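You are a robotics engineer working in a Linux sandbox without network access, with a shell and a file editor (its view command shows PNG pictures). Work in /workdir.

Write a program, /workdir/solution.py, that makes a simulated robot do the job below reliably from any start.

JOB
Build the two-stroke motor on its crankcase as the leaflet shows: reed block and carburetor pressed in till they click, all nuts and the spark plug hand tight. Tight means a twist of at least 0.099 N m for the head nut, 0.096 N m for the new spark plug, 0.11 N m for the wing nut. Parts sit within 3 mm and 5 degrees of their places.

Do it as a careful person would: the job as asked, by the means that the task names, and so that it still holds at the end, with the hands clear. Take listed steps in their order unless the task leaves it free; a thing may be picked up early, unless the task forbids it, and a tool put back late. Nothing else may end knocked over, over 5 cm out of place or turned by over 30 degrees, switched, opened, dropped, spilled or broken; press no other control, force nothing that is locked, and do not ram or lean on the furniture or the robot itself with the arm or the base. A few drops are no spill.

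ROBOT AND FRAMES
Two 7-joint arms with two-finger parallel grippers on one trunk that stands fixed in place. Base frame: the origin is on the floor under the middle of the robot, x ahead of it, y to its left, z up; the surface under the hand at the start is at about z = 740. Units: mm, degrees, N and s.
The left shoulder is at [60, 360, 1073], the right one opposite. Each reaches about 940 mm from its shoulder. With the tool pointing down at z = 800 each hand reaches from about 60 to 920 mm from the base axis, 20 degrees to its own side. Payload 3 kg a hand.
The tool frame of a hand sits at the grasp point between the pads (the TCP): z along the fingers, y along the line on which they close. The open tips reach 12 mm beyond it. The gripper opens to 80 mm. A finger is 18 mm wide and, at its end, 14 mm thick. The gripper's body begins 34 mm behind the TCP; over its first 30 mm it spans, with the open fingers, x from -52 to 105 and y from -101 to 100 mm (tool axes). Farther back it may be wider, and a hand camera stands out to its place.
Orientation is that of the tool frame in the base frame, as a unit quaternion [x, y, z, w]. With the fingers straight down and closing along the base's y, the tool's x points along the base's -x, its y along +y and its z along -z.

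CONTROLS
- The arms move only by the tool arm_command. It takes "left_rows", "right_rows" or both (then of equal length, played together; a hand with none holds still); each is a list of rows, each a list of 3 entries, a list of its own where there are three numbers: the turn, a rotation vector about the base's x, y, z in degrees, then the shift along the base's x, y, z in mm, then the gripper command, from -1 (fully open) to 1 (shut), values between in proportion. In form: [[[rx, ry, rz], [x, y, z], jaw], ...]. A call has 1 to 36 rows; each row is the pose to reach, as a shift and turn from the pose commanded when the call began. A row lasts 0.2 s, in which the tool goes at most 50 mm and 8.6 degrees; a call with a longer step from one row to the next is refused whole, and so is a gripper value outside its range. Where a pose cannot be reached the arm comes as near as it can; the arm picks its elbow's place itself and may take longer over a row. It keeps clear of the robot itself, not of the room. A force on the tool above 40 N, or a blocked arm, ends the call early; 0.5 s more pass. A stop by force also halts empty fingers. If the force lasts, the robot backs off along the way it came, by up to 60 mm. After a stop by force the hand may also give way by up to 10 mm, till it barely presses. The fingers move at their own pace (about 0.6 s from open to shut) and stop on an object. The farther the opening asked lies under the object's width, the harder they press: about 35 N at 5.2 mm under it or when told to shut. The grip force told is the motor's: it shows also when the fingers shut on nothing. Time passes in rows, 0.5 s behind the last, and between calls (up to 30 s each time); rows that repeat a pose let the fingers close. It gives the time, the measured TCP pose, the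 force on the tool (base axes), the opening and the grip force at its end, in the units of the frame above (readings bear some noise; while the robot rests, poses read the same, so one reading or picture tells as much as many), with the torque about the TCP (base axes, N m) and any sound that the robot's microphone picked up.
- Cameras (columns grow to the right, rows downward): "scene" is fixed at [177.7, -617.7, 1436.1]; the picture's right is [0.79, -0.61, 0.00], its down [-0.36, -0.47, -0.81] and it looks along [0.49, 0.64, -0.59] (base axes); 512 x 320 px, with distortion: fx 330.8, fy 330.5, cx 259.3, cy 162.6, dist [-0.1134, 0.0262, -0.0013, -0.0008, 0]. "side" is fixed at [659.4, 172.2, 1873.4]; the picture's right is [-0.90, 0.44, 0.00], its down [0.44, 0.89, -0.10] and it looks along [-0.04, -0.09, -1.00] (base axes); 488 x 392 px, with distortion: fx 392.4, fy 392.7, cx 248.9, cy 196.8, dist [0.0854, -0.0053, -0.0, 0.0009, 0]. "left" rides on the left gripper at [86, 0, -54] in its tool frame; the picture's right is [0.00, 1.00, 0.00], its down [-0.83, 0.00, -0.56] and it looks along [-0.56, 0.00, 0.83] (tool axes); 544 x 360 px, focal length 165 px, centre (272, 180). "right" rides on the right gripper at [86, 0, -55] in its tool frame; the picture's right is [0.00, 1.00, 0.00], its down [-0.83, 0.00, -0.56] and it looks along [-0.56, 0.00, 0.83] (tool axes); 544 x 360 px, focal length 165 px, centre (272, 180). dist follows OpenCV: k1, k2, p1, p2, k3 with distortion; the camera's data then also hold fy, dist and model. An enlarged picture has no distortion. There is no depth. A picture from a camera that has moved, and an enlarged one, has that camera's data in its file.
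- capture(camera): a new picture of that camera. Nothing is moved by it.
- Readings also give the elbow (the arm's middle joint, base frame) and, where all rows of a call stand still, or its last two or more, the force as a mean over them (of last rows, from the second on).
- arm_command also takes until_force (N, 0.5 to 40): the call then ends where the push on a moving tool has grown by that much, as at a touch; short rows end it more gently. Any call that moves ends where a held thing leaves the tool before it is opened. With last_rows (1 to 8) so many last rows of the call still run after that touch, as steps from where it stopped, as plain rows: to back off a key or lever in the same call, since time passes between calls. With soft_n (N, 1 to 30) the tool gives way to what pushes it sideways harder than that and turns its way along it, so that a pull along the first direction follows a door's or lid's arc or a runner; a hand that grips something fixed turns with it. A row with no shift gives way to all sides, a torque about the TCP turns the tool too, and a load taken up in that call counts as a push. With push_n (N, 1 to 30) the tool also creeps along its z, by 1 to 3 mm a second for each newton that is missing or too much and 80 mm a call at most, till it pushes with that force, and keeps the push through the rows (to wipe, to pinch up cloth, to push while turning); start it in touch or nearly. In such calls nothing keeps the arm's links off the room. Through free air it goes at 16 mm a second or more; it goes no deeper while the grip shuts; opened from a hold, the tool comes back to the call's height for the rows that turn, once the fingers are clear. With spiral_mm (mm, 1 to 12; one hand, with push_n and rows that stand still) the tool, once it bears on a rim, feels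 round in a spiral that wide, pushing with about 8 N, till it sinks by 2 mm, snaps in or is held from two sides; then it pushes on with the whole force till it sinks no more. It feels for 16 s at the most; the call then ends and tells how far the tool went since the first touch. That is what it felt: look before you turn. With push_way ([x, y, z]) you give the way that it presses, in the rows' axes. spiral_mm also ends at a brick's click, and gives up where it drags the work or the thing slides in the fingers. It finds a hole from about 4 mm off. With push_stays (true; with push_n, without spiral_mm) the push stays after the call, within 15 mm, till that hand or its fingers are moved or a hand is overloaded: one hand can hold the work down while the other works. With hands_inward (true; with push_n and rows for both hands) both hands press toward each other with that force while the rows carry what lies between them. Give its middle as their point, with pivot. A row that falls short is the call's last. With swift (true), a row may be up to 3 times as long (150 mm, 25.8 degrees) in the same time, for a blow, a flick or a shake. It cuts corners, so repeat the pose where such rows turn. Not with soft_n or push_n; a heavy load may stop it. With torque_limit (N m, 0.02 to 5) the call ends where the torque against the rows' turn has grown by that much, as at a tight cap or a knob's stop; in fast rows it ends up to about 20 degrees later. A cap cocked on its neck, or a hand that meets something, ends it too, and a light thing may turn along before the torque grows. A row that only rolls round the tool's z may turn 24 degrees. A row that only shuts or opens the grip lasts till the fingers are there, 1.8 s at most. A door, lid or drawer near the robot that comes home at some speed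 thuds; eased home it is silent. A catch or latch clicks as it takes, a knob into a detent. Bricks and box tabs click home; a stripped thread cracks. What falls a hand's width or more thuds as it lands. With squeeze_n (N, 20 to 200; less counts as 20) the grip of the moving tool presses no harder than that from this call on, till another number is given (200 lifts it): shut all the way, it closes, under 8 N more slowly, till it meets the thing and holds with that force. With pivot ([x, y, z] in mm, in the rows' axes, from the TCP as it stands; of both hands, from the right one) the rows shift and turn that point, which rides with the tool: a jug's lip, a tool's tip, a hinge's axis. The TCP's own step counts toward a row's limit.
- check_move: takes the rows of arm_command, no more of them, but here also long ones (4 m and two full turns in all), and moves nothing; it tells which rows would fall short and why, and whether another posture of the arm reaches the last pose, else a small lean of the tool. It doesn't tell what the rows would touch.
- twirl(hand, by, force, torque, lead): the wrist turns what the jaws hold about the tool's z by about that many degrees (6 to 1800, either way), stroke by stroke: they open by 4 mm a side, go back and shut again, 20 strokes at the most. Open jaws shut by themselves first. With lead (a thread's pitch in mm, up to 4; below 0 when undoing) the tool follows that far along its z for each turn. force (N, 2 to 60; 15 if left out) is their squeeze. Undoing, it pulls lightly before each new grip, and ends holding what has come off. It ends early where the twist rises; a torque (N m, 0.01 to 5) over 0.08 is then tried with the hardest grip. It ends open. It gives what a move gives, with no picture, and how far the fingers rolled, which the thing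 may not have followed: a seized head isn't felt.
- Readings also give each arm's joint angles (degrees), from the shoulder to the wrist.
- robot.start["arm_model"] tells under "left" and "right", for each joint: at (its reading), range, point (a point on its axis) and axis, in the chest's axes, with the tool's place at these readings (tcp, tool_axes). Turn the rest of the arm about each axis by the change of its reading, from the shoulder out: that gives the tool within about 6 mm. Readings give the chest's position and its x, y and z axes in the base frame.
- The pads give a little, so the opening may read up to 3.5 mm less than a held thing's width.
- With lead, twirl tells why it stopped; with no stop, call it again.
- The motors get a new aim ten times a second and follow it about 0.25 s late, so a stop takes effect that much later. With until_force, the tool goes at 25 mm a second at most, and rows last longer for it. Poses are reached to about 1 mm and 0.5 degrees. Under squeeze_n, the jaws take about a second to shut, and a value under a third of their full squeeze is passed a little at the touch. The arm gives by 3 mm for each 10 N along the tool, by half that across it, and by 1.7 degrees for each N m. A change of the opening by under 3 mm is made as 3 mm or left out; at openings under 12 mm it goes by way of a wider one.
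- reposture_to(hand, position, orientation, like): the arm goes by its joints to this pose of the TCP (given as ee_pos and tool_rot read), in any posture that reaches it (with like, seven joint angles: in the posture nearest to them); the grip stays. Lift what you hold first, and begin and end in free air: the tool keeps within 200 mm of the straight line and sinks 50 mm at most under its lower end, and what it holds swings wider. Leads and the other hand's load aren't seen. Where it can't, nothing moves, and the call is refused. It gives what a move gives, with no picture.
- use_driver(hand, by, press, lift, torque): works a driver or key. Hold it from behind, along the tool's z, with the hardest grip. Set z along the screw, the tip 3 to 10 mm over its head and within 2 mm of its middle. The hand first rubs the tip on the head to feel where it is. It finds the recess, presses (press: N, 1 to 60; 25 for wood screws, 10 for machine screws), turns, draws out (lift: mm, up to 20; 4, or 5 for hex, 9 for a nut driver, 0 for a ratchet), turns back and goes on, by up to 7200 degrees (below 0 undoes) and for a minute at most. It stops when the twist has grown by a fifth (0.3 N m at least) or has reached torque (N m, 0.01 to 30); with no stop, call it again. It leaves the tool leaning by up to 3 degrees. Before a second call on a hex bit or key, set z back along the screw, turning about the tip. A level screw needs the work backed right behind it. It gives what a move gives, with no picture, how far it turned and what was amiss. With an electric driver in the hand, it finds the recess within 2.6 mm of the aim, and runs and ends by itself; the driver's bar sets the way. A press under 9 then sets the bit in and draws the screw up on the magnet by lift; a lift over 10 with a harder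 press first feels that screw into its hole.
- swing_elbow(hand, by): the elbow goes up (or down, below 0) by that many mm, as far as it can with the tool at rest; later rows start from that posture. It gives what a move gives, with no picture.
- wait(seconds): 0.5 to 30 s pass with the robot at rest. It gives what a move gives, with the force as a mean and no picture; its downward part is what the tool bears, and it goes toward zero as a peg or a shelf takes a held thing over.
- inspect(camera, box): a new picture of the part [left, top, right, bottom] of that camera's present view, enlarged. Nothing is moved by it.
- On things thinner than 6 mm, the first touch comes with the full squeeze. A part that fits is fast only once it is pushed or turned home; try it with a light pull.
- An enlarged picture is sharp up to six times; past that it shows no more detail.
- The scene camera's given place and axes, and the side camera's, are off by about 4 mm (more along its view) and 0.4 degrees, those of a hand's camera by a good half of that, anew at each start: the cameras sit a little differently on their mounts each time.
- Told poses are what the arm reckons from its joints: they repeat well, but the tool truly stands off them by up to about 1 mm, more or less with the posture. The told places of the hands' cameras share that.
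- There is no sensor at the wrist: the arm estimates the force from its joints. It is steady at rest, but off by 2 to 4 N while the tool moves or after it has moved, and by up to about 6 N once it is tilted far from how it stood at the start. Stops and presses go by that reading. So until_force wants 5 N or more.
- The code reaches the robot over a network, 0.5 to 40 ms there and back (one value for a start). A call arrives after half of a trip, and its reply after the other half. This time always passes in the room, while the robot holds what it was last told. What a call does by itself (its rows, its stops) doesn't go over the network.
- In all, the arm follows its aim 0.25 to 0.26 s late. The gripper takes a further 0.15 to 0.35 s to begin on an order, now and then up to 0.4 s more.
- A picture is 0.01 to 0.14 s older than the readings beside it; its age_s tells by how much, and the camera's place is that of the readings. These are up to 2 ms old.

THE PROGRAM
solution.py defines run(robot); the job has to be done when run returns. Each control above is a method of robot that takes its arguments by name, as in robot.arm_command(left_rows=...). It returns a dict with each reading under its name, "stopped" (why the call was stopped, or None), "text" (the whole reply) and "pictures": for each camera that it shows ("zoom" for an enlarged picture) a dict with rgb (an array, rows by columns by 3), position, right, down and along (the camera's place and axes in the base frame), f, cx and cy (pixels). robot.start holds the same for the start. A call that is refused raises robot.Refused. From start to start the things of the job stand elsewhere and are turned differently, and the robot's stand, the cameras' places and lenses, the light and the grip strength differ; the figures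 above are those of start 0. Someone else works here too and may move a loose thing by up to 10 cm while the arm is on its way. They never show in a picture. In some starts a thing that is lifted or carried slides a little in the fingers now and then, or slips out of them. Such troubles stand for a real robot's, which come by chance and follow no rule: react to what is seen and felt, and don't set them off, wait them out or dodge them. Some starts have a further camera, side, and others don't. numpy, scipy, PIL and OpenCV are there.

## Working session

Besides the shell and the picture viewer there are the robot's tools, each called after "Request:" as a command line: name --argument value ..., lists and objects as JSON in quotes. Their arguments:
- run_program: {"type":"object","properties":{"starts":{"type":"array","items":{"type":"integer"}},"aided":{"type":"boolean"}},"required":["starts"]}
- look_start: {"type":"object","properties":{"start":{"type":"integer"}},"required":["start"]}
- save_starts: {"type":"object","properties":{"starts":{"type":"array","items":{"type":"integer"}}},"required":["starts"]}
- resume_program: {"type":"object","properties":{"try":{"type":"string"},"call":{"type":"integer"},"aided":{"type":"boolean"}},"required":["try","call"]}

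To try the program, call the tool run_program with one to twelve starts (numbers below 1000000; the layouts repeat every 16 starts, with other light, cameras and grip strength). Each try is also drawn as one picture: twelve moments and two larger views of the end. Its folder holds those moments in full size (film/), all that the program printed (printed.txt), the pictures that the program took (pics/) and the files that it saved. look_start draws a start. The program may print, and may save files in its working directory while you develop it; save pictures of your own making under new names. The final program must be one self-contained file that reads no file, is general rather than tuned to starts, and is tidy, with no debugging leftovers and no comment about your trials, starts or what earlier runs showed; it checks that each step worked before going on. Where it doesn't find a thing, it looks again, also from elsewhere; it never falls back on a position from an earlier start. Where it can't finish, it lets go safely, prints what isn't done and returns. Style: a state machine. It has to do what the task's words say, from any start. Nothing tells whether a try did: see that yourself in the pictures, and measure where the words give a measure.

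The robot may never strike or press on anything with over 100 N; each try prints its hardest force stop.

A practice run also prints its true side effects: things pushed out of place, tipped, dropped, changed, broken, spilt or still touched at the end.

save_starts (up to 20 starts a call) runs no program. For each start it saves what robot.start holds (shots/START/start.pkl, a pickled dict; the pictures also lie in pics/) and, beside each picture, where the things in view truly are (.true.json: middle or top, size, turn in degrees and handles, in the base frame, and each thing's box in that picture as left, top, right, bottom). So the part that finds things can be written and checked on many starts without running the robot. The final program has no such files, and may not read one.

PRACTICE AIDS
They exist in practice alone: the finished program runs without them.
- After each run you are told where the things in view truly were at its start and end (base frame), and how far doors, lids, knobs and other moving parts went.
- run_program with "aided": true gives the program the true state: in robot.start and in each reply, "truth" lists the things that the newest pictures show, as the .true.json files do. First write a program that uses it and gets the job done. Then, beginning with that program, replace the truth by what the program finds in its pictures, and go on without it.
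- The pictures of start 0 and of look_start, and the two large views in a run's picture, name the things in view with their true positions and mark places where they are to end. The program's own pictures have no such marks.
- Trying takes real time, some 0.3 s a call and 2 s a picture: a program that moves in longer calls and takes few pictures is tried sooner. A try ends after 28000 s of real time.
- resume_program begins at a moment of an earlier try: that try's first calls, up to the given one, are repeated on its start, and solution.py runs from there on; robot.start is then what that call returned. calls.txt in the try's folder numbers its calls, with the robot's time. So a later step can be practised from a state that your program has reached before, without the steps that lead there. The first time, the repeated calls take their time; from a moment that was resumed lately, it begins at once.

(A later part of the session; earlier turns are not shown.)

Request:
run_program --starts '[208,209,210,211,212,213,214,215]'

```text
start 208: the program ran to its end; ended at 2090 s after 809 calls; force stops 0; side effects: none; picture: runs/067_start208/film.png
truly, at the start (base frame, mm): base gasket middle [676.0, 365.0, 761.0], turned -98.0 degrees; finned cylinder middle [785.0, 240.0, 766.0], turned -101.0 degrees; head gasket middle [659.0, 246.0, 761.0], turned -98.0 degrees; cylinder head middle [776.0, 393.0, 754.0], turned -99.0 degrees; head washer middle [607.0, 390.0, 760.0], turned -98.0 degrees; head washer middle [599.0, 340.0, 760.0], turned -98.0 degrees; head washer middle [592.0, 291.0, 760.0], turned -98.0 degrees; head washer middle [585.0, 241.0, 760.0], turned -98.0 degrees; filter dish middle [754.0, -153.0, 745.0], turned -104.0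 degrees; pleated filter middle [804.0, -238.0, 754.0], turned -108.0 degrees; filter cover middle [721.0, -350.0, 745.0], turned -101.0 degrees; head nut middle [603.0, -137.0, 746.0], turned -53.0 degrees; head nut middle [674.0, -187.0, 746.0], turned -42.0 degrees; head nut middle [648.0, -97.0, 746.0], turned -31.0 degrees; head nut middle [614.0, -288.0, 746.0], turned -33.0 degrees; new spark plug middle [929.0, -164.0, 789.0], turned -106.0 degrees
truly, at the end (base frame, mm): base gasket middle [735.0, 80.0, 821.0], turned -90.0 degrees; finned cylinder middle [735.0, 88.0, 848.0], turned -90.0 degrees; head gasket middle [735.0, 80.0, 874.0], turned -90.0 degrees; cylinder head middle [735.0, 81.0, 889.0], turned 90.0 degrees; head washer middle [715.0, 54.0, 901.0], turned 6.0 degrees; head washer middle [755.0, 107.0, 901.0], turned 5.0 degrees; head washer middle [715.0, 108.0, 901.0], turned -25.0 degrees; head washer middle [755.0, 53.0, 901.0], turned -40.0 degrees; filter dish middle [735.0, -21.0, 888.0], turned -102.0 degrees; pleated filter middle [735.0, -22.0, 900.0], turned -103.0 degrees; filter cover middle [736.0, -22.0, 912.0], turned -9.0 degrees; head nut middle [755.0, 53.0, 909.0], turned -55.0 degrees; head nut middle [715.0, 53.0, 909.0], turned -63.0 degrees; head nut middle [715.0, 107.0, 909.0], turned 15.0 degrees; head nut middle [755.0, 107.0, 909.0], turned -77.0 degrees; new spark plug middle [735.0, 81.0, 926.0], turned -135.0 degrees
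[119] cylinder head: stopped in row 6 (left hand): the held thing left the tool; the commanded pose is now the measured one
[145] cylinder head: stopped in row 5 (left hand): the held thing left the tool; the commanded pose is now the measured one
[489] filter dish: it isn't between the fingers
[782] wing nut: stopped in row 5 (right hand): the force on the tool changed by as much as was asked; the commanded pose now lies on the row's line, as far along as the tool got
[808] The motor is built.

start 209: the program ran to its end; ended at 1907 s after 682 calls; force stops 0; side effects: none; picture: runs/067_start209/film.png
truly, at the start (base frame, mm): base gasket middle [705.0, 419.0, 761.0], turned -104.0 degrees; finned cylinder middle [850.0, 202.0, 766.0], turned -77.0 degrees; head gasket middle [677.0, 302.0, 761.0], turned -104.0 degrees; cylinder head middle [828.0, 397.0, 754.0], turned -112.0 degrees; head washer middle [627.0, 402.0, 760.0], turned -104.0 degrees; head washer middle [615.0, 353.0, 760.0], turned -104.0 degrees; head washer middle [604.0, 304.0, 760.0], turned -104.0 degrees; filter dish middle [741.0, -142.0, 745.0], turned -113.0 degrees; pleated filter middle [722.0, -227.0, 754.0], turned -108.0 degrees; filter cover middle [839.0, -366.0, 745.0], turned -90.0 degrees; head nut middle [640.0, -98.0, 746.0], turned -73.0 degrees; head nut middle [563.0, -70.0, 746.0], turned -38.0 degrees; head nut middle [592.0, -224.0, 746.0], turned -39.0 degrees; head nut middle [660.0, -201.0, 746.0], turned -43.0 degrees; new spark plug middle [844.0, -137.0, 789.0], turned -73.0 degrees; reed block middle [864.0, -200.0, 766.0], turned -73.0 degrees
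truly, at the end (base frame, mm): base gasket middle [735.0, 80.0, 821.0], turned 89.0 degrees; finned cylinder middle [736.0, 88.0, 848.0], turned -90.0 degrees; head gasket middle [735.0, 80.0, 874.0], turned -90.0 degrees; cylinder head middle [735.0, 80.0, 889.0], turned 90.0 degrees; filter dish middle [735.0, -22.0, 888.0], turned -133.0 degrees; pleated filter middle [735.0, -22.0, 900.0], turned -99.0 degrees; filter cover middle [736.0, -21.0, 912.0], turned -16.0 degrees; head nut middle [715.0, 107.0, 909.0], turned -104.0 degrees; head nut middle [755.0, 53.0, 909.0], turned -59.0 degrees; head nut middle [755.0, 107.0, 909.0], turned -47.0 degrees; head nut middle [715.0, 53.0, 909.0], turned -66.0 degrees; new spark plug middle [735.0, 80.0, 926.0], turned -75.0 degrees; reed block middle [735.0, -22.0, 820.0], turned 90.0 degrees; small carburetor middle [736.0, -36.0, 879.0], turned -88.0 degrees; wing nut middle [735.0, -22.0, 926.0], turned 20.0 degrees
[682] The motor is built.

start 210: the program ran to its end; ended at 1992 s after 744 calls; force stops 0; side effects: none; picture: runs/067_start210/film.png
truly, at the start (base frame, mm): base gasket middle [671.0, 407.0, 761.0], turned -91.0 degrees; finned cylinder middle [849.0, 173.0, 766.0], turned -81.0 degrees; head gasket middle [670.0, 287.0, 761.0], turned -91.0 degrees; cylinder head middle [837.0, 306.0, 754.0], turned -114.0 degrees; head washer middle [599.0, 423.0, 760.0], turned -91.0 degrees; head washer middle [599.0, 373.0, 760.0], turned -91.0 degrees; head washer middle [598.0, 323.0, 760.0], turned -91.0 degrees; head washer middle [598.0, 273.0, 760.0], turned -91.0 degrees; filter dish middle [726.0, -143.0, 745.0], turned -101.0 degrees; pleated filter middle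 [768.0, -220.0, 754.0], turned -87.0 degrees; filter cover middle [735.0, -333.0, 745.0], turned -97.0 degrees; head nut middle [568.0, -81.0, 746.0], turned -113.0 degrees; head nut middle [587.0, -147.0, 746.0], turned -86.0 degrees; head nut middle [652.0, -202.0, 746.0], turned -27.0 degrees; head nut middle [631.0, -304.0, 746.0], turned -61.0 degrees; new spark plug middle [936.0, -177.0, 789.0], turned -124.0 degrees
truly, at the end (base frame, mm): base gasket middle [735.0, 80.0, 821.0], turned -90.0 degrees; finned cylinder middle [735.0, 88.0, 848.0], turned -90.0 degrees; head gasket middle [735.0, 80.0, 874.0], turned -90.0 degrees; cylinder head middle [735.0, 80.0, 889.0], turned 90.0 degrees; filter dish middle [736.0, -22.0, 888.0], turned -140.0 degrees; pleated filter middle [735.0, -23.0, 900.0], turned -83.0 degrees; filter cover middle [735.0, -23.0, 912.0], turned -49.0 degrees; head nut middle [755.0, 53.0, 909.0], turned -124.0 degrees; head nut middle [715.0, 107.0, 909.0], turned -111.0 degrees; head nut middle [715.0, 53.0, 909.0], turned -131.0 degrees; head nut middle [755.0, 107.0, 909.0], turned -58.0 degrees; new spark plug middle [735.0, 80.0, 926.0], turned -150.0 degrees; reed block middle [735.0, -22.0, 821.0], turned -92.0 degrees; small carburetor middle [735.0, -37.0, 879.0], turned -89.0 degrees; wing nut middle [735.0, -22.0, 926.0], turned 9.0 degrees; gasket board middle [640.0, 347.0, 750.0], turned -92.0 degrees
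[116] cylinder head: it isn't between the fingers
[744] The motor is built.

start 211: the program ran to its end; ended at 1877 s after 688 calls; force stops 0; side effects: none; picture: runs/067_start211/film.png
truly, at the start (base frame, mm): base gasket middle [692.0, 394.0, 761.0], turned -88.0 degrees; finned cylinder middle [800.0, 249.0, 766.0], turned -72.0 degrees; head gasket middle [696.0, 274.0, 761.0], turned -88.0 degrees; cylinder head middle [802.0, 382.0, 754.0], turned -129.0 degrees; head washer middle [620.0, 407.0, 760.0], turned -88.0 degrees; head washer middle [622.0, 357.0, 760.0], turned -88.0 degrees; head washer middle [623.0, 307.0, 760.0], turned -88.0 degrees; head washer middle [625.0, 257.0, 760.0], turned -88.0 degrees; filter dish middle [739.0, -141.0, 745.0], turned -73.0 degrees; pleated filter middle [740.0, -252.0, 754.0], turned -102.0 degrees; filter cover middle [719.0, -332.0, 745.0], turned -85.0 degrees; head nut middle [563.0, -111.0, 746.0], turned -100.0 degrees; head nut middle [578.0, -179.0, 746.0], turned -60.0 degrees; head nut middle [667.0, -229.0, 746.0], turned -50.0 degrees; head nut middle [602.0, -251.0, 746.0], turned -34.0 degrees; new spark plug middle [885.0, -161.0, 789.0], turned -98.0 degrees
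truly, at the end (base frame, mm): base gasket middle [735.0, 80.0, 821.0], turned -90.0 degrees; finned cylinder middle [735.0, 88.0, 848.0], turned -90.0 degrees; head gasket middle [735.0, 81.0, 874.0], turned -90.0 degrees; cylinder head middle [735.0, 81.0, 889.0], turned 90.0 degrees; head washer middle [755.0, 53.0, 901.0], turned -29.0 degrees; filter dish middle [735.0, -22.0, 888.0], turned -92.0 degrees; pleated filter middle [734.0, -22.0, 900.0], turned -96.0 degrees; filter cover middle [734.0, -22.0, 912.0], turned 10.0 degrees; head nut middle [755.0, 53.0, 909.0], turned -113.0 degrees; head nut middle [715.0, 107.0, 909.0], turned -42.0 degrees; head nut middle [755.0, 107.0, 909.0], turned -47.0 degrees; head nut middle [715.0, 53.0, 909.0], turned -62.0 degrees; new spark plug middle [735.0, 81.0, 926.0], turned -120.0 degrees; reed block middle [735.0, -22.0, 820.0], turned -92.0 degrees; small carburetor middle [736.0, -36.0, 879.0], turned -88.0 degrees; wing nut middle [735.0, -22.0, 926.0], turned 57.0 degrees
[688] The motor is built.

start 212: the program ran to its end; ended at 3137 s after 811 calls; force stops 0; side effects: none; picture: runs/067_start212/film.png
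truly, at the start (base frame, mm): base gasket middle [713.0, 404.0, 761.0], turned -91.0 degrees; finned cylinder middle [809.0, 272.0, 766.0], turned -95.0 degrees; head gasket middle [711.0, 284.0, 761.0], turned -91.0 degrees; cylinder head middle [829.0, 413.0, 754.0], turned -75.0 degrees; head washer middle [640.0, 370.0, 760.0], turned -91.0 degrees; filter dish middle [728.0, -165.0, 745.0], turned -89.0 degrees; pleated filter middle [715.0, -236.0, 754.0], turned -81.0 degrees; filter cover middle [748.0, -352.0, 745.0], turned -77.0 degrees; head nut middle [609.0, -23.0, 746.0], turned -65.0 degrees; head nut middle [602.0, -147.0, 746.0], turned -108.0 degrees; head nut middle [552.0, -158.0, 746.0], turned -61.0 degrees; head nut middle [582.0, -297.0, 746.0], turned -66.0 degrees; new spark plug middle [911.0, -184.0, 789.0], turned -111.0 degrees; reed block middle [887.0, -246.0, 766.0], turned -111.0 degrees; small carburetor middle [857.0, -327.0, 804.0], turned -111.0 degrees; wing nut middle [635.0, -253.0, 749.0], turned -87.0 degrees
truly, at the end (base frame, mm): base gasket middle [735.0, 80.0, 821.0], turned -90.0 degrees; finned cylinder middle [735.0, 88.0, 848.0], turned -90.0 degrees; head gasket middle [735.0, 80.0, 874.0], turned -90.0 degrees; cylinder head middle [735.0, 80.0, 889.0], turned -91.0 degrees; head washer middle [755.0, 107.0, 901.0], turned -14.0 degrees; head washer middle [716.0, 107.0, 901.0], turned -30.0 degrees; head washer middle [755.0, 53.0, 901.0], turned -32.0 degrees; filter dish middle [728.0, -165.0, 745.0], turned -89.0 degrees; pleated filter middle [685.0, -314.0, 754.0], turned -74.0 degrees; filter cover middle [748.0, -352.0, 745.0], turned -77.0 degrees; head nut middle [755.0, 107.0, 909.0], turned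 -108.0 degrees; head nut middle [755.0, 53.0, 909.0], turned -115.0 degrees; head nut middle [715.0, 107.0, 909.0], turned -44.0 degrees; head nut middle [715.0, 53.0, 909.0], turned -36.0 degrees; new spark plug middle [735.0, 80.0, 926.0], turned -135.0 degrees; reed block middle [729.0, -242.0, 755.0], turned -119.0 degrees
[121] cylinder head: stopped in row 10 (left hand): the held thing left the tool; the commanded pose is now the measured one
[393] reed block: stopped in row 9 (right hand): the held thing left the tool; the commanded pose is now the measured one
[402] reed block: it isn't on the motor
[446] reed block: no hand can get at it
[511] reed block: the reed block isn't in sight
[575] reed block: no hand can get at it
[606] reed block: no hand can get at it
[673] reed block: the reed block isn't in sight
[745] reed block: no hand can get at it
[809] reed block: the reed block isn't in sight
[809] Not done: reed block, carburetor, filter dish, pleated filter, filter cover, wing nut

start 213: the program ran to its end; ended at 601 s after 283 calls; force stops 0; side effects: none; picture: runs/067_start213/film.png
truly, at the start (base frame, mm): base gasket middle [688.0, 171.0, 761.0], turned -92.0 degrees; finned cylinder middle [815.0, 56.0, 766.0], turned -112.0 degrees; head gasket middle [685.0, 51.0, 761.0], turned -92.0 degrees; cylinder head middle [851.0, 176.0, 754.0], turned -89.0 degrees; filter dish middle [851.0, -267.0, 745.0], turned -105.0 degrees; pleated filter middle [748.0, -466.0, 754.0], turned -60.0 degrees; filter cover middle [754.0, -549.0, 745.0], turned -103.0 degrees; head nut middle [757.0, -374.0, 746.0], turned -72.0 degrees; head nut middle [683.0, -313.0, 746.0], turned -63.0 degrees; head nut middle [643.0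, -368.0, 746.0], turned -38.0 degrees; head nut middle [612.0, -501.0, 746.0], turned -35.0 degrees; new spark plug middle [856.0, -392.0, 789.0], turned -65.0 degrees; reed block middle [885.0, -451.0, 766.0], turned -65.0 degrees; small carburetor middle [921.0, -530.0, 804.0], turned -65.0 degrees; wing nut middle [683.0, -436.0, 749.0], turned -70.0 degrees
truly, at the end (base frame, mm): base gasket middle [735.0, -119.0, 821.0], turned -89.0 degrees; finned cylinder middle [736.0, -112.0, 848.0], turned -90.0 degrees; head gasket middle [735.0, -120.0, 874.0], turned -90.0 degrees; cylinder head middle [905.0, 178.0, 754.0], turned -97.0 degrees; head washer middle [615.0, 138.0, 760.0], turned -92.0 degrees; head washer middle [614.0, 88.0, 760.0], turned -92.0 degrees; head washer middle [612.0, 38.0, 760.0], turned -92.0 degrees; filter dish middle [851.0, -267.0, 745.0], turned -105.0 degrees; pleated filter middle [748.0, -466.0, 754.0], turned -60.0 degrees; filter cover middle [754.0, -549.0, 745.0], turned -103.0 degrees; head nut middle [757.0, -374.0, 746.0], turned -72.0 degrees; head nut middle [683.0, -313.0, 746.0], turned -63.0 degrees; head nut middle [643.0, -368.0, 746.0], turned -38.0 degrees; head nut middle [612.0, -501.0, 746.0], turned -35.0 degrees; new spark plug middle [856.0, -392.0, 789.0], turned -65.0 degrees; reed block middle [885.0, -451.0, 766.0], turned -65.0 degrees
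[54] base gasket: stopped in row 4 (left hand): the held thing left the tool; the commanded pose is now the measured one
[138] cylinder head: no hand can get at it
[155] cylinder head: no hand can get at it
[173] cylinder head: no hand can get at it
[191] cylinder head: no hand can get at it
[209] cylinder head: no hand can get at it
[227] cylinder head: no hand can get at it
[245] cylinder head: no hand can get at it
[263] cylinder head: no hand can get at it
[281] cylinder head: no hand can get at it
[281] Not done: cylinder head, washer, washer, washer, washer, head nut, head nut, head nut, head nut, spark plug, reed block, carburetor, filter dish, pleated filter, filter cover, wing nut

start 214: the program ran to its end; ended at 1868 s after 687 calls; force stops 0; side effects: none; picture: runs/067_start214/film.png
truly, at the start (base frame, mm): base gasket middle [676.0, 389.0, 761.0], turned -75.0 degrees; finned cylinder middle [821.0, 212.0, 766.0], turned -99.0 degrees; head gasket middle [706.0, 273.0, 761.0], turned -75.0 degrees; cylinder head middle [860.0, 356.0, 754.0], turned -85.0 degrees; head washer middle [603.0, 386.0, 760.0], turned -75.0 degrees; head washer middle [615.0, 337.0, 760.0], turned -75.0 degrees; head washer middle [628.0, 289.0, 760.0], turned -75.0 degrees; head washer middle [641.0, 240.0, 760.0], turned -75.0 degrees; filter dish middle [770.0, -127.0, 745.0], turned -78.0 degrees; pleated filter middle [790.0, -216.0, 754.0], turned -80.0 degrees; filter cover middle [737.0, -356.0, 745.0], turned -96.0 degrees; head nut middle [630.0, -110.0, 746.0], turned -108.0 degrees; head nut middle [556.0, -66.0, 746.0], turned -38.0 degrees; head nut middle [709.0, -250.0, 746.0], turned -82.0 degrees; head nut middle [627.0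, -188.0, 746.0], turned -62.0 degrees; new spark plug middle [899.0, -150.0, 789.0], turned -102.0 degrees
truly, at the end (base frame, mm): base gasket middle [735.0, 80.0, 821.0], turned -90.0 degrees; finned cylinder middle [735.0, 88.0, 848.0], turned -90.0 degrees; head gasket middle [736.0, 80.0, 874.0], turned -90.0 degrees; cylinder head middle [736.0, 80.0, 889.0], turned -90.0 degrees; head washer middle [715.0, 54.0, 901.0], turned 12.0 degrees; head washer middle [755.0, 107.0, 901.0], turned 14.0 degrees; head washer middle [715.0, 107.0, 901.0], turned -17.0 degrees; head washer middle [755.0, 54.0, 901.0], turned -32.0 degrees; filter dish middle [735.0, -21.0, 889.0], turned -124.0 degrees; pleated filter middle [736.0, -22.0, 900.0], turned -65.0 degrees; filter cover middle [735.0, -22.0, 912.0], turned -37.0 degrees; head nut middle [715.0, 107.0, 909.0], turned -163.0 degrees; head nut middle [755.0, 53.0, 909.0], turned -56.0 degrees; head nut middle [715.0, 53.0, 909.0], turned -123.0 degrees; head nut middle [755.0, 107.0, 909.0], turned -46.0 degrees; new spark plug middle [736.0, 80.0, 926.0], turned -135.0 degrees
[327] head nut: it isn't between the fingers
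[687] The motor is built.

start 215: the program ran to its end; ended at 2536 s after 997 calls; force stops 0; side effects: none; picture: runs/067_start215/film.png
truly, at the start (base frame, mm): base gasket middle [655.0, 407.0, 761.0], turned -77.0 degrees; finned cylinder middle [816.0, 241.0, 766.0], turned -103.0 degrees; head gasket middle [682.0, 290.0, 761.0], turned -77.0 degrees; cylinder head middle [844.0, 400.0, 754.0], turned -117.0 degrees; head washer middle [582.0, 405.0, 760.0], turned -77.0 degrees; head washer middle [593.0, 357.0, 760.0], turned -77.0 degrees; head washer middle [604.0, 308.0, 760.0], turned -77.0 degrees; head washer middle [616.0, 259.0, 760.0], turned -77.0 degrees; filter dish middle [849.0, -83.0, 745.0], turned -81.0 degrees; pleated filter middle [740.0, -201.0, 754.0], turned -73.0 degrees; filter cover middle [743.0, -376.0, 745.0], turned -80.0 degrees; head nut middle [621.0, -161.0, 746.0], turned -63.0 degrees; head nut middle [610.0, -213.0, 746.0], turned -86.0 degrees; head nut middle [701.0, -109.0, 746.0], turned -49.0 degrees; head nut middle [652.0, -283.0, 746.0], turned -65.0 degrees; new spark plug middle [879.0, -197.0, 789.0], turned -100.0 degrees
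truly, at the end (base frame, mm): base gasket middle [735.0, 80.0, 821.0], turned -90.0 degrees; finned cylinder middle [735.0, 88.0, 848.0], turned -90.0 degrees; head gasket middle [736.0, 80.0, 874.0], turned -90.0 degrees; cylinder head middle [736.0, 80.0, 889.0], turned 90.0 degrees; head washer middle [715.0, 53.0, 901.0], turned 12.0 degrees; head washer middle [755.0, 107.0, 901.0], turned 9.0 degrees; head washer middle [715.0, 107.0, 901.0], turned -20.0 degrees; head washer middle [755.0, 53.0, 901.0], turned -28.0 degrees; filter dish middle [735.0, -21.0, 888.0], turned -127.0 degrees; pleated filter middle [735.0, -22.0, 900.0], turned -59.0 degrees; filter cover middle [735.0, -23.0, 912.0], turned 23.0 degrees; head nut middle [755.0, 53.0, 909.0], turned -57.0 degrees; head nut middle [755.0, 107.0, 909.0], turned -107.0 degrees; head nut middle [715.0, 53.0, 909.0], turned -121.0 degrees; head nut middle [715.0, 107.0, 909.0], turned -45.0 degrees; new spark plug middle [736.0, 80.0, 926.0], turned -120.0 degrees
[638] wing nut: stopped in row 4 (right hand): the force on the tool changed by as much as was asked; the commanded pose now lies on the row's line, as far along as the tool got
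[695] wing nut: stopped in row 5 (right hand): the force on the tool changed by as much as was asked; the commanded pose now lies on the row's line, as far along as the tool got
[705] wing nut: it isn't on the motor
[762] wing nut: the arm fell short
[782] wing nut: no hand can get at it
[874] wing nut: the wing nut isn't in sight
[895] wing nut: the wing nut isn't where it was
[940] wing nut: the wing nut isn't in sight
[995] wing nut: the wing nut isn't in sight
[995] Not done: wing nut
```

```bash
cd /workdir; for r in runs/067_*; do echo $r $(grep END $r/log.txt) $(ls $r/pics | grep -c png) $(stat -c '%y' $r/first.pkl | cut -c12-19) $(stat -c '%y' $r/log.txt | cut -c12-19); done; for r in runs/058_*; do echo $r $(grep END $r/log.txt) $(ls $r/pics | grep -c png) $(stat -c '%y' $r/first.pkl | cut -c12-19) $(stat -c '%y' $r/log.txt | cut -c12-19); done; nproc; free -m; uptime
```

```text
runs/067_start208 [808] END 2651 243 02:15:36 02:59:46
runs/067_start209 [682] END 2408 191 02:15:41 02:55:49
runs/067_start210 [744] END 2560 215 02:15:37 02:58:17
runs/067_start211 [688] END 2362 197 02:15:39 02:55:01
runs/067_start212 [811] END 5038 419 02:16:20 03:40:18
runs/067_start213 [283] END 954 175 02:16:27 02:32:22
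runs/067_start214 [687] END 2336 208 02:16:18 02:55:13
runs/067_start215 [997] END 3268 427 02:16:25 03:10:52
runs/058_start200 [699] END 2389 203 22:11:37 22:51:26
runs/058_start201 [727] END 2682 223 22:11:38 22:56:20
runs/058_start202 [698] END 2633 200 22:12:22 22:56:15
runs/058_start203 [649] END 2255 191 22:12:28 22:50:03
runs/058_start204 [640] END 2382 192 22:11:39 22:51:21
runs/058_start205 [727] END 2377 200 22:12:26 22:52:03
runs/058_start206 [663] END 2226 199 22:12:26 22:49:32
runs/058_start207 [616] END 2318 188 22:11:38 22:50:15
2
               total        used        free      shared  buff/cache   available
Mem:            3984         418        3424          13         422        3566
Swap:              0           0           0
 03:44:06 up 21:02,  0 users,  load average: 0.23, 0.36, 0.56
```

```bash
cd /workdir; awk -F'[][]' '$2>=600 && $2<=790' runs/067_start215/log.txt | cut -c1-210 | grep -v "^\[[0-9]*\]     arm_c r 1  " | grep -v TRUTH | sed -e 's/ q \[.*\] / /' | head -170
```

```text
[600]     arm_c r 2  [734.8, -21.5, 954.9] F [0.9, -1.3, -0.7] M [0.11, 0.12, 0.0] gap 8.2 0.0 t 1939.9 
[601]   fit 176 wing_nut WING_NUT (734.42,-20.94,919.82) y166.3 t0.0 moved [-0.13 -0.05  0.17 -0.    0.   -1.05] [0.44]
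[601]   NOTE wing nut [-0.63  0.45  2.54] 166.33 0.44
[601]   NOTE turned by 180.24 lag -3.31
[602]     arm_c r 21  [735.0, -21.7, 953.8] F [-0.2, -1.2, 1.9] M [0.11, -0.04, -0.08] gap 8.2 0.0 t 1944.8 
[603]     arm_c r 4  [734.7, -21.5, 953.5] F [1.0, -0.3, 1.2] M [0.07, -0.06, 0.04] gap 8.2 0.0 t 1946.3 
[605]     arm_c r 4 {'until_force': 6} [734.9, -21.2, 942.5] F [0.4, -0.6, 1.9] M [0.07, 0.08, -0.04] gap 8.2 0.0 t 1948.4 
[606]     arm_c r 22  [734.9, -21.4, 942.1] F [1.1, -1.6, 1.2] M [0.06, 0.01, -0.07] gap 8.4 0.7 t 1953.4 
[607]     arm_c r 3  [734.8, -21.7, 942.0] F [0.4, -2.3, 1.5] M [0.1, -0.03, -0.08] gap 8.4 0.3 t 1954.6 
[608]     arm_c r 2  [734.9, -21.6, 954.7] F [-1.4, -0.5, -0.5] M [0.03, -0.03, 0.03] gap 8.2 0.1 t 1955.5 
[609]   fit 177 wing_nut WING_NUT (734.89,-21.21,919.34) y166.9 t0.0 moved [-0.16  0.18  0.09 -0.    0.   -0.6 ] [0.45]
[609]   NOTE wing nut [-0.16  0.18  2.06] 166.89 0.45
[609]   NOTE turned by 179.44 lag -2.75
[610]     arm_c r 21  [734.8, -21.3, 953.6] F [0.4, -0.6, 1.8] M [-0.01, -0.14, 0.01] gap 8.2 0.2 t 1960.4 
[611]     arm_c r 4  [734.8, -21.2, 953.2] F [0.6, -0.5, 1.3] M [-0.07, 0.15, 0.0] gap 8.2 0.1 t 1961.7 
[613]     arm_c r 4 {'until_force': 6} [735.1, -21.4, 942.4] F [0.2, -0.9, 2.8] M [-0.01, -0.03, 0.0] gap 8.2 0.0 t 1963.8 
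[614]     arm_c r 22  [735.2, -21.7, 942.1] F [1.0, -1.6, 1.5] M [-0.08, -0.13, 0.09] gap 8.4 0.6 t 1968.7 
[615]     arm_c r 3  [735.3, -21.6, 942.2] F [-1.1, -1.5, 0.9] M [0.06, -0.08, -0.07] gap 8.3 0.5 t 1969.9 
[616]     arm_c r 2  [735.1, -21.5, 954.1] F [0.8, -1.4, -1.1] M [0.13, 0.22, -0.04] gap 8.2 0.1 t 1970.9 
[617]   fit 178 wing_nut WING_NUT (734.48,-21.01,919.00) y165.4 t0.0 moved [-0.08 -0.13  0.15 -0.   -0.    0.66] [0.44]
[617]   NOTE wing nut [-0.58  0.37  1.72] 165.41 0.44
[617]   NOTE turned by 181.48 lag -4.23
[618]     arm_c r 22  [735.0, -20.9, 952.6] F [1.2, -1.5, 0.8] M [0.17, 0.13, -0.02] gap 8.2 0.1 t 1975.9 
[619]     arm_c r 3  [735.4, -21.4, 953.3] F [0.2, -1.3, 0.5] M [0.13, -0.02, 0.01] gap 8.2 0.0 t 1977.0 
[622]     arm_c r 4 {'until_force': 6} [735.5, -21.2, 942.1] F [-0.5, -2.0, 1.4] M [0.24, -0.06, -0.08] gap 8.2 0.1 t 1979.9 
[623]     arm_c r 22  [735.0, -21.3, 942.0] F [1.2, -2.3, 1.4] M [-0.03, 0.11, -0.09] gap 8.4 0.6 t 1984.8 
[624]     arm_c r 3  [735.0, -21.8, 941.7] F [1.0, -2.6, 0.2] M [0.23, 0.04, -0.02] gap 8.5 1.0 t 1985.9 
[625]     arm_c r 2  [735.5, -21.5, 953.3] F [0.8, -0.2, -0.1] M [0.11, 0.07, -0.09] gap 8.2 0.0 t 1986.9 
[626]   fit 179 wing_nut WING_NUT (733.93,-20.91,918.47) y166.7 t0.0 moved [-0.13 -0.03  0.01 -0.   -0.   -0.51] [0.43]
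[626]   NOTE wing nut [-1.13  0.47  1.19] 166.73 0.43
[626]   NOTE turned by 178.67 lag -2.91
[627]     arm_c r 21  [735.5, -21.3, 952.8] F [-0.2, -1.3, 0.2] M [-0.02, -0.03, 0.04] gap 8.2 0.1 t 1991.7 
[628]     arm_c r 4  [735.1, -21.9, 952.2] F [0.4, -2.5, 1.0] M [0.05, 0.1, 0.04] gap 8.2 0.0 t 1993.1 
[630]     arm_c r 4 {'until_force': 6} [735.0, -21.2, 942.2] F [-0.1, -2.0, 1.4] M [0.17, 0.0, 0.09] gap 8.2 0.1 t 1995.1 
[631]     arm_c r 22  [734.7, -21.0, 941.4] F [0.1, -2.3, 0.4] M [0.21, 0.02, -0.05] gap 8.4 0.9 t 2000.1 
[632]     arm_c r 3  [735.0, -21.9, 941.5] F [-1.1, -1.1, 1.0] M [0.22, -0.14, -0.03] gap 8.5 1.0 t 2001.2 
[633]     arm_c r 2  [734.9, -20.7, 953.4] F [1.1, -1.8, 0.1] M [0.15, 0.1, 0.0] gap 8.2 0.1 t 2002.1 
[634]   fit 180 wing_nut WING_NUT (734.10,-20.98,918.31) y177.3 t0.0 moved [ 0.05 -0.1   0.25 -0.   -0.    0.42] [0.38]
[634]   NOTE wing nut [-0.95  0.4   1.03] 177.33 0.38
[634]   NOTE turned by 169.41 lag 7.69
[635]     arm_c r 21  [734.9, -21.2, 952.9] F [0.1, -0.7, 0.3] M [0.02, -0.14, -0.04] gap 8.2 0.0 t 2007.0 
[636]     arm_c r 5  [734.7, -22.1, 952.3] F [0.5, -0.7, -0.4] M [0.05, 0.05, 0.0] gap 8.2 0.1 t 2008.5 
[638]     arm_c r 4 {'until_force': 6} [735.2, -20.8, 947.5] F [-1.3, -0.7, 2.0] M [-0.02, -0.06, 0.08] gap 8.2 0.1 t 2010.8 stopped in row 4 (right hand): the force on the tool changed by as muc
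[638] PRINT wing nut: stopped in row 4 (right hand): the force on the tool changed by as much as was asked; the commanded pose now lies on the row's line, as far along as the tool got
[638] RECOVER wing nut 18
[642]     arm_c r 4  [734.5, -21.1, 996.2] F [1.3, -0.9, 0.4] M [0.15, 0.18, -0.06] gap 43.2 0.2 t 2013.4 
[642] VERIFY wing nut 18
[644]   fit 181 seen_on_guide WING_NUT (735.06,-21.49,917.00) y8.2 t0.4 moved [ 0.   -0.1  -0.28  0.38 -0.01  6.25] [0.29]
[644]   NOTE verify [-0.1  -0.   -0.28] [  0.31   0.28 -81.83] 0.29
[644] RUN_DOWN wing nut 18
[645]     arm_c r 22  [735.1, -21.7, 996.3] F [-0.8, -0.3, 0.7] M [-0.04, -0.15, 0.03] gap 80.0 0.1 t 2019.9 
[646]     arm_c r 3  [735.1, -21.4, 951.8] F [-0.1, -1.7, -0.6] M [0.17, -0.05, -0.02] gap 80.0 0.0 t 2021.2 
[647]     arm_c r 1 {'squeeze_n': 200} [735.0, -21.3, 951.7] F [-0.1, -1.6, 0.0] M [0.17, -0.08, -0.01] gap 9.5 0.1 t 2022.5 
[648]   fit 182 wing_nut WING_NUT (734.43,-21.78,918.27) y164.0 t0.0 moved [-0.13  0.11  0.2   0.   -0.    1.2 ] [0.41]
[648]   NOTE wing nut [-0.63 -0.39  1.  ] 163.97 0.41
[649]     arm_c r 21  [734.6, -21.9, 951.9] F [0.1, -0.8, 0.4] M [0.03, 0.01, 0.06] gap 9.5 0.1 t 2027.4 
[651]     arm_c r 4 {'until_force': 6} [735.2, -21.0, 941.3] F [0.4, -1.2, 2.2] M [0.1, -0.05, 0.06] gap 9.5 0.0 t 2029.5 
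[652]     arm_c r 22  [735.0, -21.8, 941.2] F [-0.6, -1.9, 1.1] M [0.27, -0.07, -0.02] gap 8.0 0.0 t 2034.9 
[653]     arm_c r 3  [734.9, -21.6, 941.0] F [1.0, -2.1, 1.6] M [0.14, 0.05, -0.08] gap 8.3 0.3 t 2036.0 
[654]     arm_c r 2  [734.8, -21.4, 952.9] F [0.7, -0.6, -0.9] M [-0.01, -0.01, -0.12] gap 8.0 0.0 t 2037.0 
[655]   fit 183 wing_nut WING_NUT (734.37,-21.24,917.79) y166.5 t0.0 moved [-0.18  0.15  0.11  0.    0.   -0.85] [0.43]
[655]   NOTE wing nut [-0.68  0.15  0.51] 166.52 0.43
[655]   NOTE turned by 177.44 lag -3.11
[656]     arm_c r 21  [735.4, -21.5, 951.9] F [-0.7, -1.2, 2.0] M [0.01, -0.21, -0.05] gap 8.0 0.0 t 2041.8 
[657]     arm_c r 4  [734.9, -21.4, 951.6] F [0.1, -0.4, 1.3] M [-0.03, -0.07, -0.06] gap 8.0 0.1 t 2043.2 
[659]     arm_c r 4 {'until_force': 6} [735.1, -21.3, 940.4] F [0.3, -1.5, 2.2] M [0.11, -0.1, 0.04] gap 8.0 0.0 t 2045.2 
[660]     arm_c r 14  [735.0, -21.6, 940.7] F [0.9, -1.3, 1.1] M [0.11, 0.0, 0.11] gap 8.8 2.1 t 2048.6 
[661]     arm_c r 2  [735.4, -21.6, 953.4] F [0.0, -0.9, -0.6] M [0.05, -0.13, 0.02] gap 8.0 0.1 t 2049.5 
[662]   fit 184 wing_nut WING_NUT (734.63,-22.12,917.70) y-106.1 t0.0 moved [ 0.07 -0.23  0.23 -0.   -0.   -0.05] [0.43]
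[662]   NOTE wing nut [-0.43 -0.73  0.43] -106.12 0.43
[662]   NOTE turned by 92.65 lag -2.46
[662] TIGHTEN wing nut 18
[663]     arm_c r 2  [735.1, -21.6, 951.9] F [1.3, 0.4, 1.2] M [-0.14, 0.08, 0.13] gap 8.0 0.1 t 2050.6 
[664]     arm_c r 4 {'until_force': 6} [735.0, -22.2, 940.9] F [0.2, -0.9, 1.8] M [0.12, -0.06, 0.14] gap 8.0 0.0 t 2051.9 
[668]     arm_c r 20 {'torque_limit': 0.46} [734.7, -22.0, 940.1] F [0.6, -0.8, 1.0] M [0.06, 0.01, 0.04] gap 9.0 2.6 t 2058.6 
[668]   NOTE stroke rolled 48.92 ff 2.6 gap 9.0 False
[669]     arm_c r 2  [733.9, -22.2, 940.4] F [0.0, -0.6, 2.0] M [0.07, -0.02, -0.04] gap 8.0 0.0 t 2059.6 
[670]     arm_c r 2  [733.8, -22.3, 952.5] F [-0.1, -2.1, 1.1] M [0.31, -0.07, -0.02] gap 8.0 0.1 t 2060.5 
[671]   fit 185 wing_nut WING_NUT (734.48,-22.25,917.61) y-136.8 t0.0 moved [-0.07  0.14  0.13  0.   -0.   -0.23] [0.45]
[671]   NOTE wing nut [-0.57 -0.86  0.33] -136.82 0.45
[671]   NOTE FORK turned 30.7 total 2193.16 False ['snap', 'snap']
[671] TIGHTEN wing nut 18
[673]     arm_c r 4 {'until_force': 6} [734.4, -22.5, 940.9] F [1.3, -0.3, 1.1] M [0.12, 0.16, 0.12] gap 8.0 0.0 t 2062.7 
[678]     arm_c r 20 {'torque_limit': 0.46} [734.7, -21.9, 940.3] F [1.0, -1.1, 2.6] M [0.07, 0.07, 0.24] gap 9.4 3.6 t 2070.2 
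[678]   NOTE stroke rolled 50.4 ff 3.6 gap 9.4 False
[679]     arm_c r 2  [734.8, -22.1, 940.5] F [0.3, -1.2, 1.0] M [0.14, -0.01, -0.04] gap 8.0 0.0 t 2071.0 stopped in row 2 (right hand): the held thing left the tool; the commanded pose is now the
[680]     arm_c r 2  [734.8, -22.1, 952.7] F [0.0, -1.3, -0.4] M [0.09, 0.03, -0.01] gap 8.0 0.0 t 2071.9 
[681]   fit 186 wing_nut WING_NUT (733.89,-21.60,917.53) y-167.5 t0.0 moved [-0.17 -0.21  0.12  0.   -0.   -0.8 ] [0.33]
[681]   NOTE wing nut [-1.17 -0.21  0.25] -167.47 0.33
[681]   NOTE FORK turned 30.64 total 2223.8 False ['snap', 'snap']
[681] TIGHTEN wing nut 18
[682]     arm_c r 22  [735.1, -21.5, 952.5] F [0.3, -1.2, 0.4] M [0.19, -0.13, 0.0] gap 8.0 0.0 t 2077.0 
[683]     arm_c r 2  [735.0, -20.7, 952.0] F [0.9, -2.1, 1.6] M [0.22, 0.17, -0.01] gap 8.0 0.0 t 2077.9 
[684]   fit 187 wing_nut WING_NUT (736.18,-21.50,917.48) y11.9 t0.0 moved [ 0.12 -0.11  0.14  0.    0.   -0.71] [0.53]
[684]   NOTE wing nut [ 1.12 -0.11  0.2 ] 11.92 0.53
[685]     arm_c r 4 {'until_force': 6} [736.0, -22.2, 940.6] F [-0.1, -2.6, 1.8] M [0.27, -0.05, -0.08] gap 8.0 0.1 t 2079.4 
[690]     arm_c r 20 {'torque_limit': 0.46} [736.5, -21.5, 940.4] F [0.1, -1.8, 1.5] M [0.08, -0.01, 0.04] gap 8.2 0.1 t 2087.6 
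[690]   NOTE stroke rolled 50.93 ff 0.1 gap 8.2 False
[691]     arm_c r 2  [736.5, -21.4, 940.7] F [-0.1, -1.3, 1.0] M [0.1, -0.09, -0.05] gap 8.0 0.0 t 2088.6 
[692]     arm_c r 2  [736.5, -21.6, 952.2] F [-1.2, -0.9, 0.2] M [0.03, -0.16, -0.06] gap 8.0 0.0 t 2089.5 
[693]   fit 188 wing_nut WING_NUT (736.21,-22.33,917.38) y-15.0 t0.0 moved [0.16 0.05 0.04 0.   0.   0.47] [0.34]
[693]   NOTE wing nut [ 1.16 -0.95  0.1 ] -14.96 0.34
[693]   NOTE FORK turned 26.88 total 2250.68 False ['snap', 'snap']
[693] TIGHTEN wing nut 18
[694]     arm_c r 2  [734.8, -20.8, 952.0] F [0.9, -0.9, 1.1] M [0.16, -0.03, -0.01] gap 8.0 0.1 t 2090.5 
[695]     arm_c r 5 {'until_force': 6} [736.0, -21.5, 947.3] F [-0.2, -1.6, 2.6] M [0.09, -0.14, 0.06] gap 8.2 0.6 t 2092.2 stopped in row 5 (right hand): the force on the tool changed by as much
[695] PRINT wing nut: stopped in row 5 (right hand): the force on the tool changed by as much as was asked; the commanded pose now lies on the row's line, as far along as the tool got
[695] RECOVER wing nut 18
[699]     arm_c r 4  [735.0, -22.2, 995.9] F [0.4, -0.6, -0.1] M [0.14, 0.08, -0.01] gap 43.0 0.0 t 2094.9 
[699] VERIFY wing nut 18
[701]   fit 189 seen_on_guide WING_NUT (735.04,-21.45,916.11) y4.4 t0.2 moved [-0.01 -0.06 -1.17  0.21 -0.13  2.5 ] [0.24]
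[701]   NOTE verify [-0.06  0.02 -1.17] [  0.26   0.05 -85.59] 0.24
[702]     arm_c r 5  [734.7, -21.5, 985.7] F [0.4, -1.0, 2.7] M [0.0, -0.02, 0.03] gap 80.0 0.1 t 2098.0 
[703]   fit 190 seen_on_guide WING_NUT (735.00,-21.47,917.19) y1.2 t0.4 moved [-0.05 -0.09 -0.09  0.32 -0.22 -0.73] [0.25]
[703]   NOTE verify [-0.08  0.05 -0.09] [  0.42   0.07 -88.82] 0.25
[704]     arm_c r 20  [735.2, -21.9, 986.0] F [-0.9, -0.8, 0.9] M [0.06, -0.13, 0.08] gap 80.0 0.0 t 2103.0 
[705]   fit 191 seen_on_guide WING_NUT (735.05,-21.39,916.29) y-0.8 t0.5 moved [-0.01 -0.   -0.98  0.48 -0.09 -2.71] [0.2]
[705]   NOTE verify [-0.    0.01 -0.98] [  0.45   0.3  -90.8 ] 0.2
[705] PRINT wing nut: it isn't on the motor
[705] RECOVER wing nut 18
[707] SURVEY wing nut 18
[708]     arm_c r 9  [685.6, -280.1, 1056.7] F [-1.0, -1.6, 0.0] M [0.0, -0.08, -0.05] gap 80.0 0.0 t 2105.8 
[715]     arm_c r 10  [390.7, -329.3, 1113.6] F [0.3, -1.0, 1.2] M [0.2, 0.07, -0.14] gap 80.0 0.1 t 2109.5 
[716]     arm_c l 10  [687.4, 439.4, 1055.1] F [1.2, 1.6, 0.4] M [-0.24, 0.09, 0.03] gap 80.0 0.0 t 2112.3 
[722]   found 0 []
[722] CHOOSE wing nut 18
[722] SEARCH wing nut 18
[723]     arm_c l 11  [390.0, 330.4, 1113.0] F [0.3, 1.2, -0.9] M [-0.18, 0.17, -0.05] gap 80.0 0.0 t 2131.2 
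[724]     arm_c r 13  [735.9, -21.1, 999.6] F [-0.4, -2.2, 0.6] M [0.26, 0.02, 0.27] gap 80.0 0.0 t 2134.5 
[731]     arm_c r 20  [684.3, -62.6, 933.3] F [-0.9, -0.7, 2.2] M [0.1, -0.12, -0.08] gap 80.0 0.1 t 2141.7 
[733]     arm_c r 20  [684.2, -62.7, 897.1] F [-0.9, -0.9, 2.8] M [0.12, -0.21, -0.03] gap 80.0 0.1 t 2146.4 
[735]     arm_c r 13  [684.2, -62.9, 942.2] F [0.1, 0.4, 1.5] M [0.02, -0.17, 0.11] gap 80.0 0.1 t 2149.8 
[736]   NOTE stray (684.30,-62.83,753.08) y51.7 t0.0 []
[737]     arm_c r 15  [389.7, -330.6, 1112.6] F [0.5, -0.3, 1.1] M [0.03, 0.14, 0.02] gap 80.0 0.0 t 2154.7 
[738]     arm_c l 24  [711.1, 44.4, 1025.4] F [-0.3, 0.3, 0.5] M [-0.03, 0.0, -0.02] gap 80.0 0.1 t 2160.2 
[740]     arm_c l 19  [711.2, 44.7, 1026.2] F [1.1, 2.0, -1.1] M [-0.14, 0.16, 0.0] gap 80.0 0.1 t 2165.4 
[742]     arm_c l 13  [711.2, 44.8, 1025.4] F [-0.9, 1.9, -0.8] M [-0.23, -0.16, 0.02] gap 80.0 0.1 t 2168.7 
[743]   NOTE stray (710.99,44.92,916.06) y-11.2 t0.0 []
[744]     arm_c l 14  [389.6, 330.0, 1112.6] F [0.6, 1.6, -0.7] M [-0.24, 0.13, -0.03] gap 80.0 0.1 t 2173.5 
[745]     arm_c r 27  [675.4, 88.6, 999.9] F [-0.2, -0.9, 1.6] M [0.08, 0.01, -0.04] gap 80.0 0.1 t 2179.5 
[750]     arm_c r 29  [389.5, -329.7, 1113.3] F [0.3, -0.3, 0.9] M [-0.06, -0.1, 0.02] gap 80.0 0.0 t 2187.9 
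[751]     arm_c l 24  [755.4, 54.5, 1025.3] F [0.9, 0.4, -0.3] M [-0.18, 0.06, -0.03] gap 80.0 0.2 t 2193.4 
[753]     arm_c l 19  [755.0, 53.6, 1026.5] F [1.1, 2.4, -0.3] M [-0.33, 0.07, -0.05] gap 80.0 0.1 t 2197.9 
[755]     arm_c l 14  [389.1, 330.3, 1113.3] F [0.0, 1.8, -1.0] M [-0.28, 0.04, -0.06] gap 80.0 0.1 t 2202.1 
[756]     arm_c l 13  [755.3, 54.7, 1025.3] F [-0.1, 1.8, -0.2] M [-0.21, -0.06, -0.18] gap 80.0 0.1 t 2205.4 
[757]   NOTE stray (755.21,54.17,916.08) y16.8 t0.0 []
[758]     arm_c l 14  [390.1, 329.8, 1113.2] F [1.2, 1.0, -0.3] M [-0.15, 0.15, -0.09] gap 80.0 0.0 t 2210.3 
[759]     arm_c l 24  [717.8, 54.5, 1026.0] F [-0.9, 1.1, -1.2] M [-0.19, 0.12, -0.09] gap 80.0 0.1 t 2215.9 
[761]     arm_c l 25  [717.9, 56.2, 1078.5] F [0.2, 2.1, -1.2] M [-0.22, -0.01, 0.04] gap 80.0 0.1 t 2217.1 left hand out of reach, approached as far as the arm can: row 2 (row 2: joint 1 at i
[762]     repos l 0 {'position': [390.0, 330.0, 1113.0], 'orientation': [0.045314421171941274, 0.9989727740203193, 0.0, 0.0], 'like': [8.2, 0.9, 3.5, 117.3, 0.0, 61.7, 11.7]} [389.8, 329.6, 1113.1] F [0.1, 1.0,
[762] PRINT wing nut: the arm fell short
[762] RECOVER wing nut 18
[764] SURVEY wing nut 18
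[765]     arm_c r 12  [758.1, -86.6, 1056.4] F [-0.4, -1.3, 1.3] M [0.12, -0.29, 0.06] gap 80.0 0.0 t 2225.8 
[772]     arm_c r 13  [389.8, -330.3, 1112.9] F [-0.2, -0.7, -0.5] M [0.01, -0.17, 0.13] gap 80.0 0.0 t 2229.7 
[773]     arm_c l 11  [778.0, 239.0, 1055.2] F [1.2, 0.2, -1.0] M [-0.16, 0.33, -0.09] gap 80.0 0.0 t 2232.8 
[782]   found 1 
[782] CHOOSE wing nut 18
[782] PRINT wing nut: no hand can get at it
[782] RECOVER wing nut 18
[784] SURVEY wing nut 18
[785]     arm_c l 12  [390.8, 329.6, 1113.5] F [0.7, 1.5, -0.5] M [-0.18, 0.16, 0.02] gap 80.0 0.1 t 2256.7 
[786]     arm_c r 11  [770.4, -299.4, 1055.5] F [-0.8, -2.3, 0.6] M [0.24, -0.23, -0.01] gap 80.0 0.1 t 2259.5 
```

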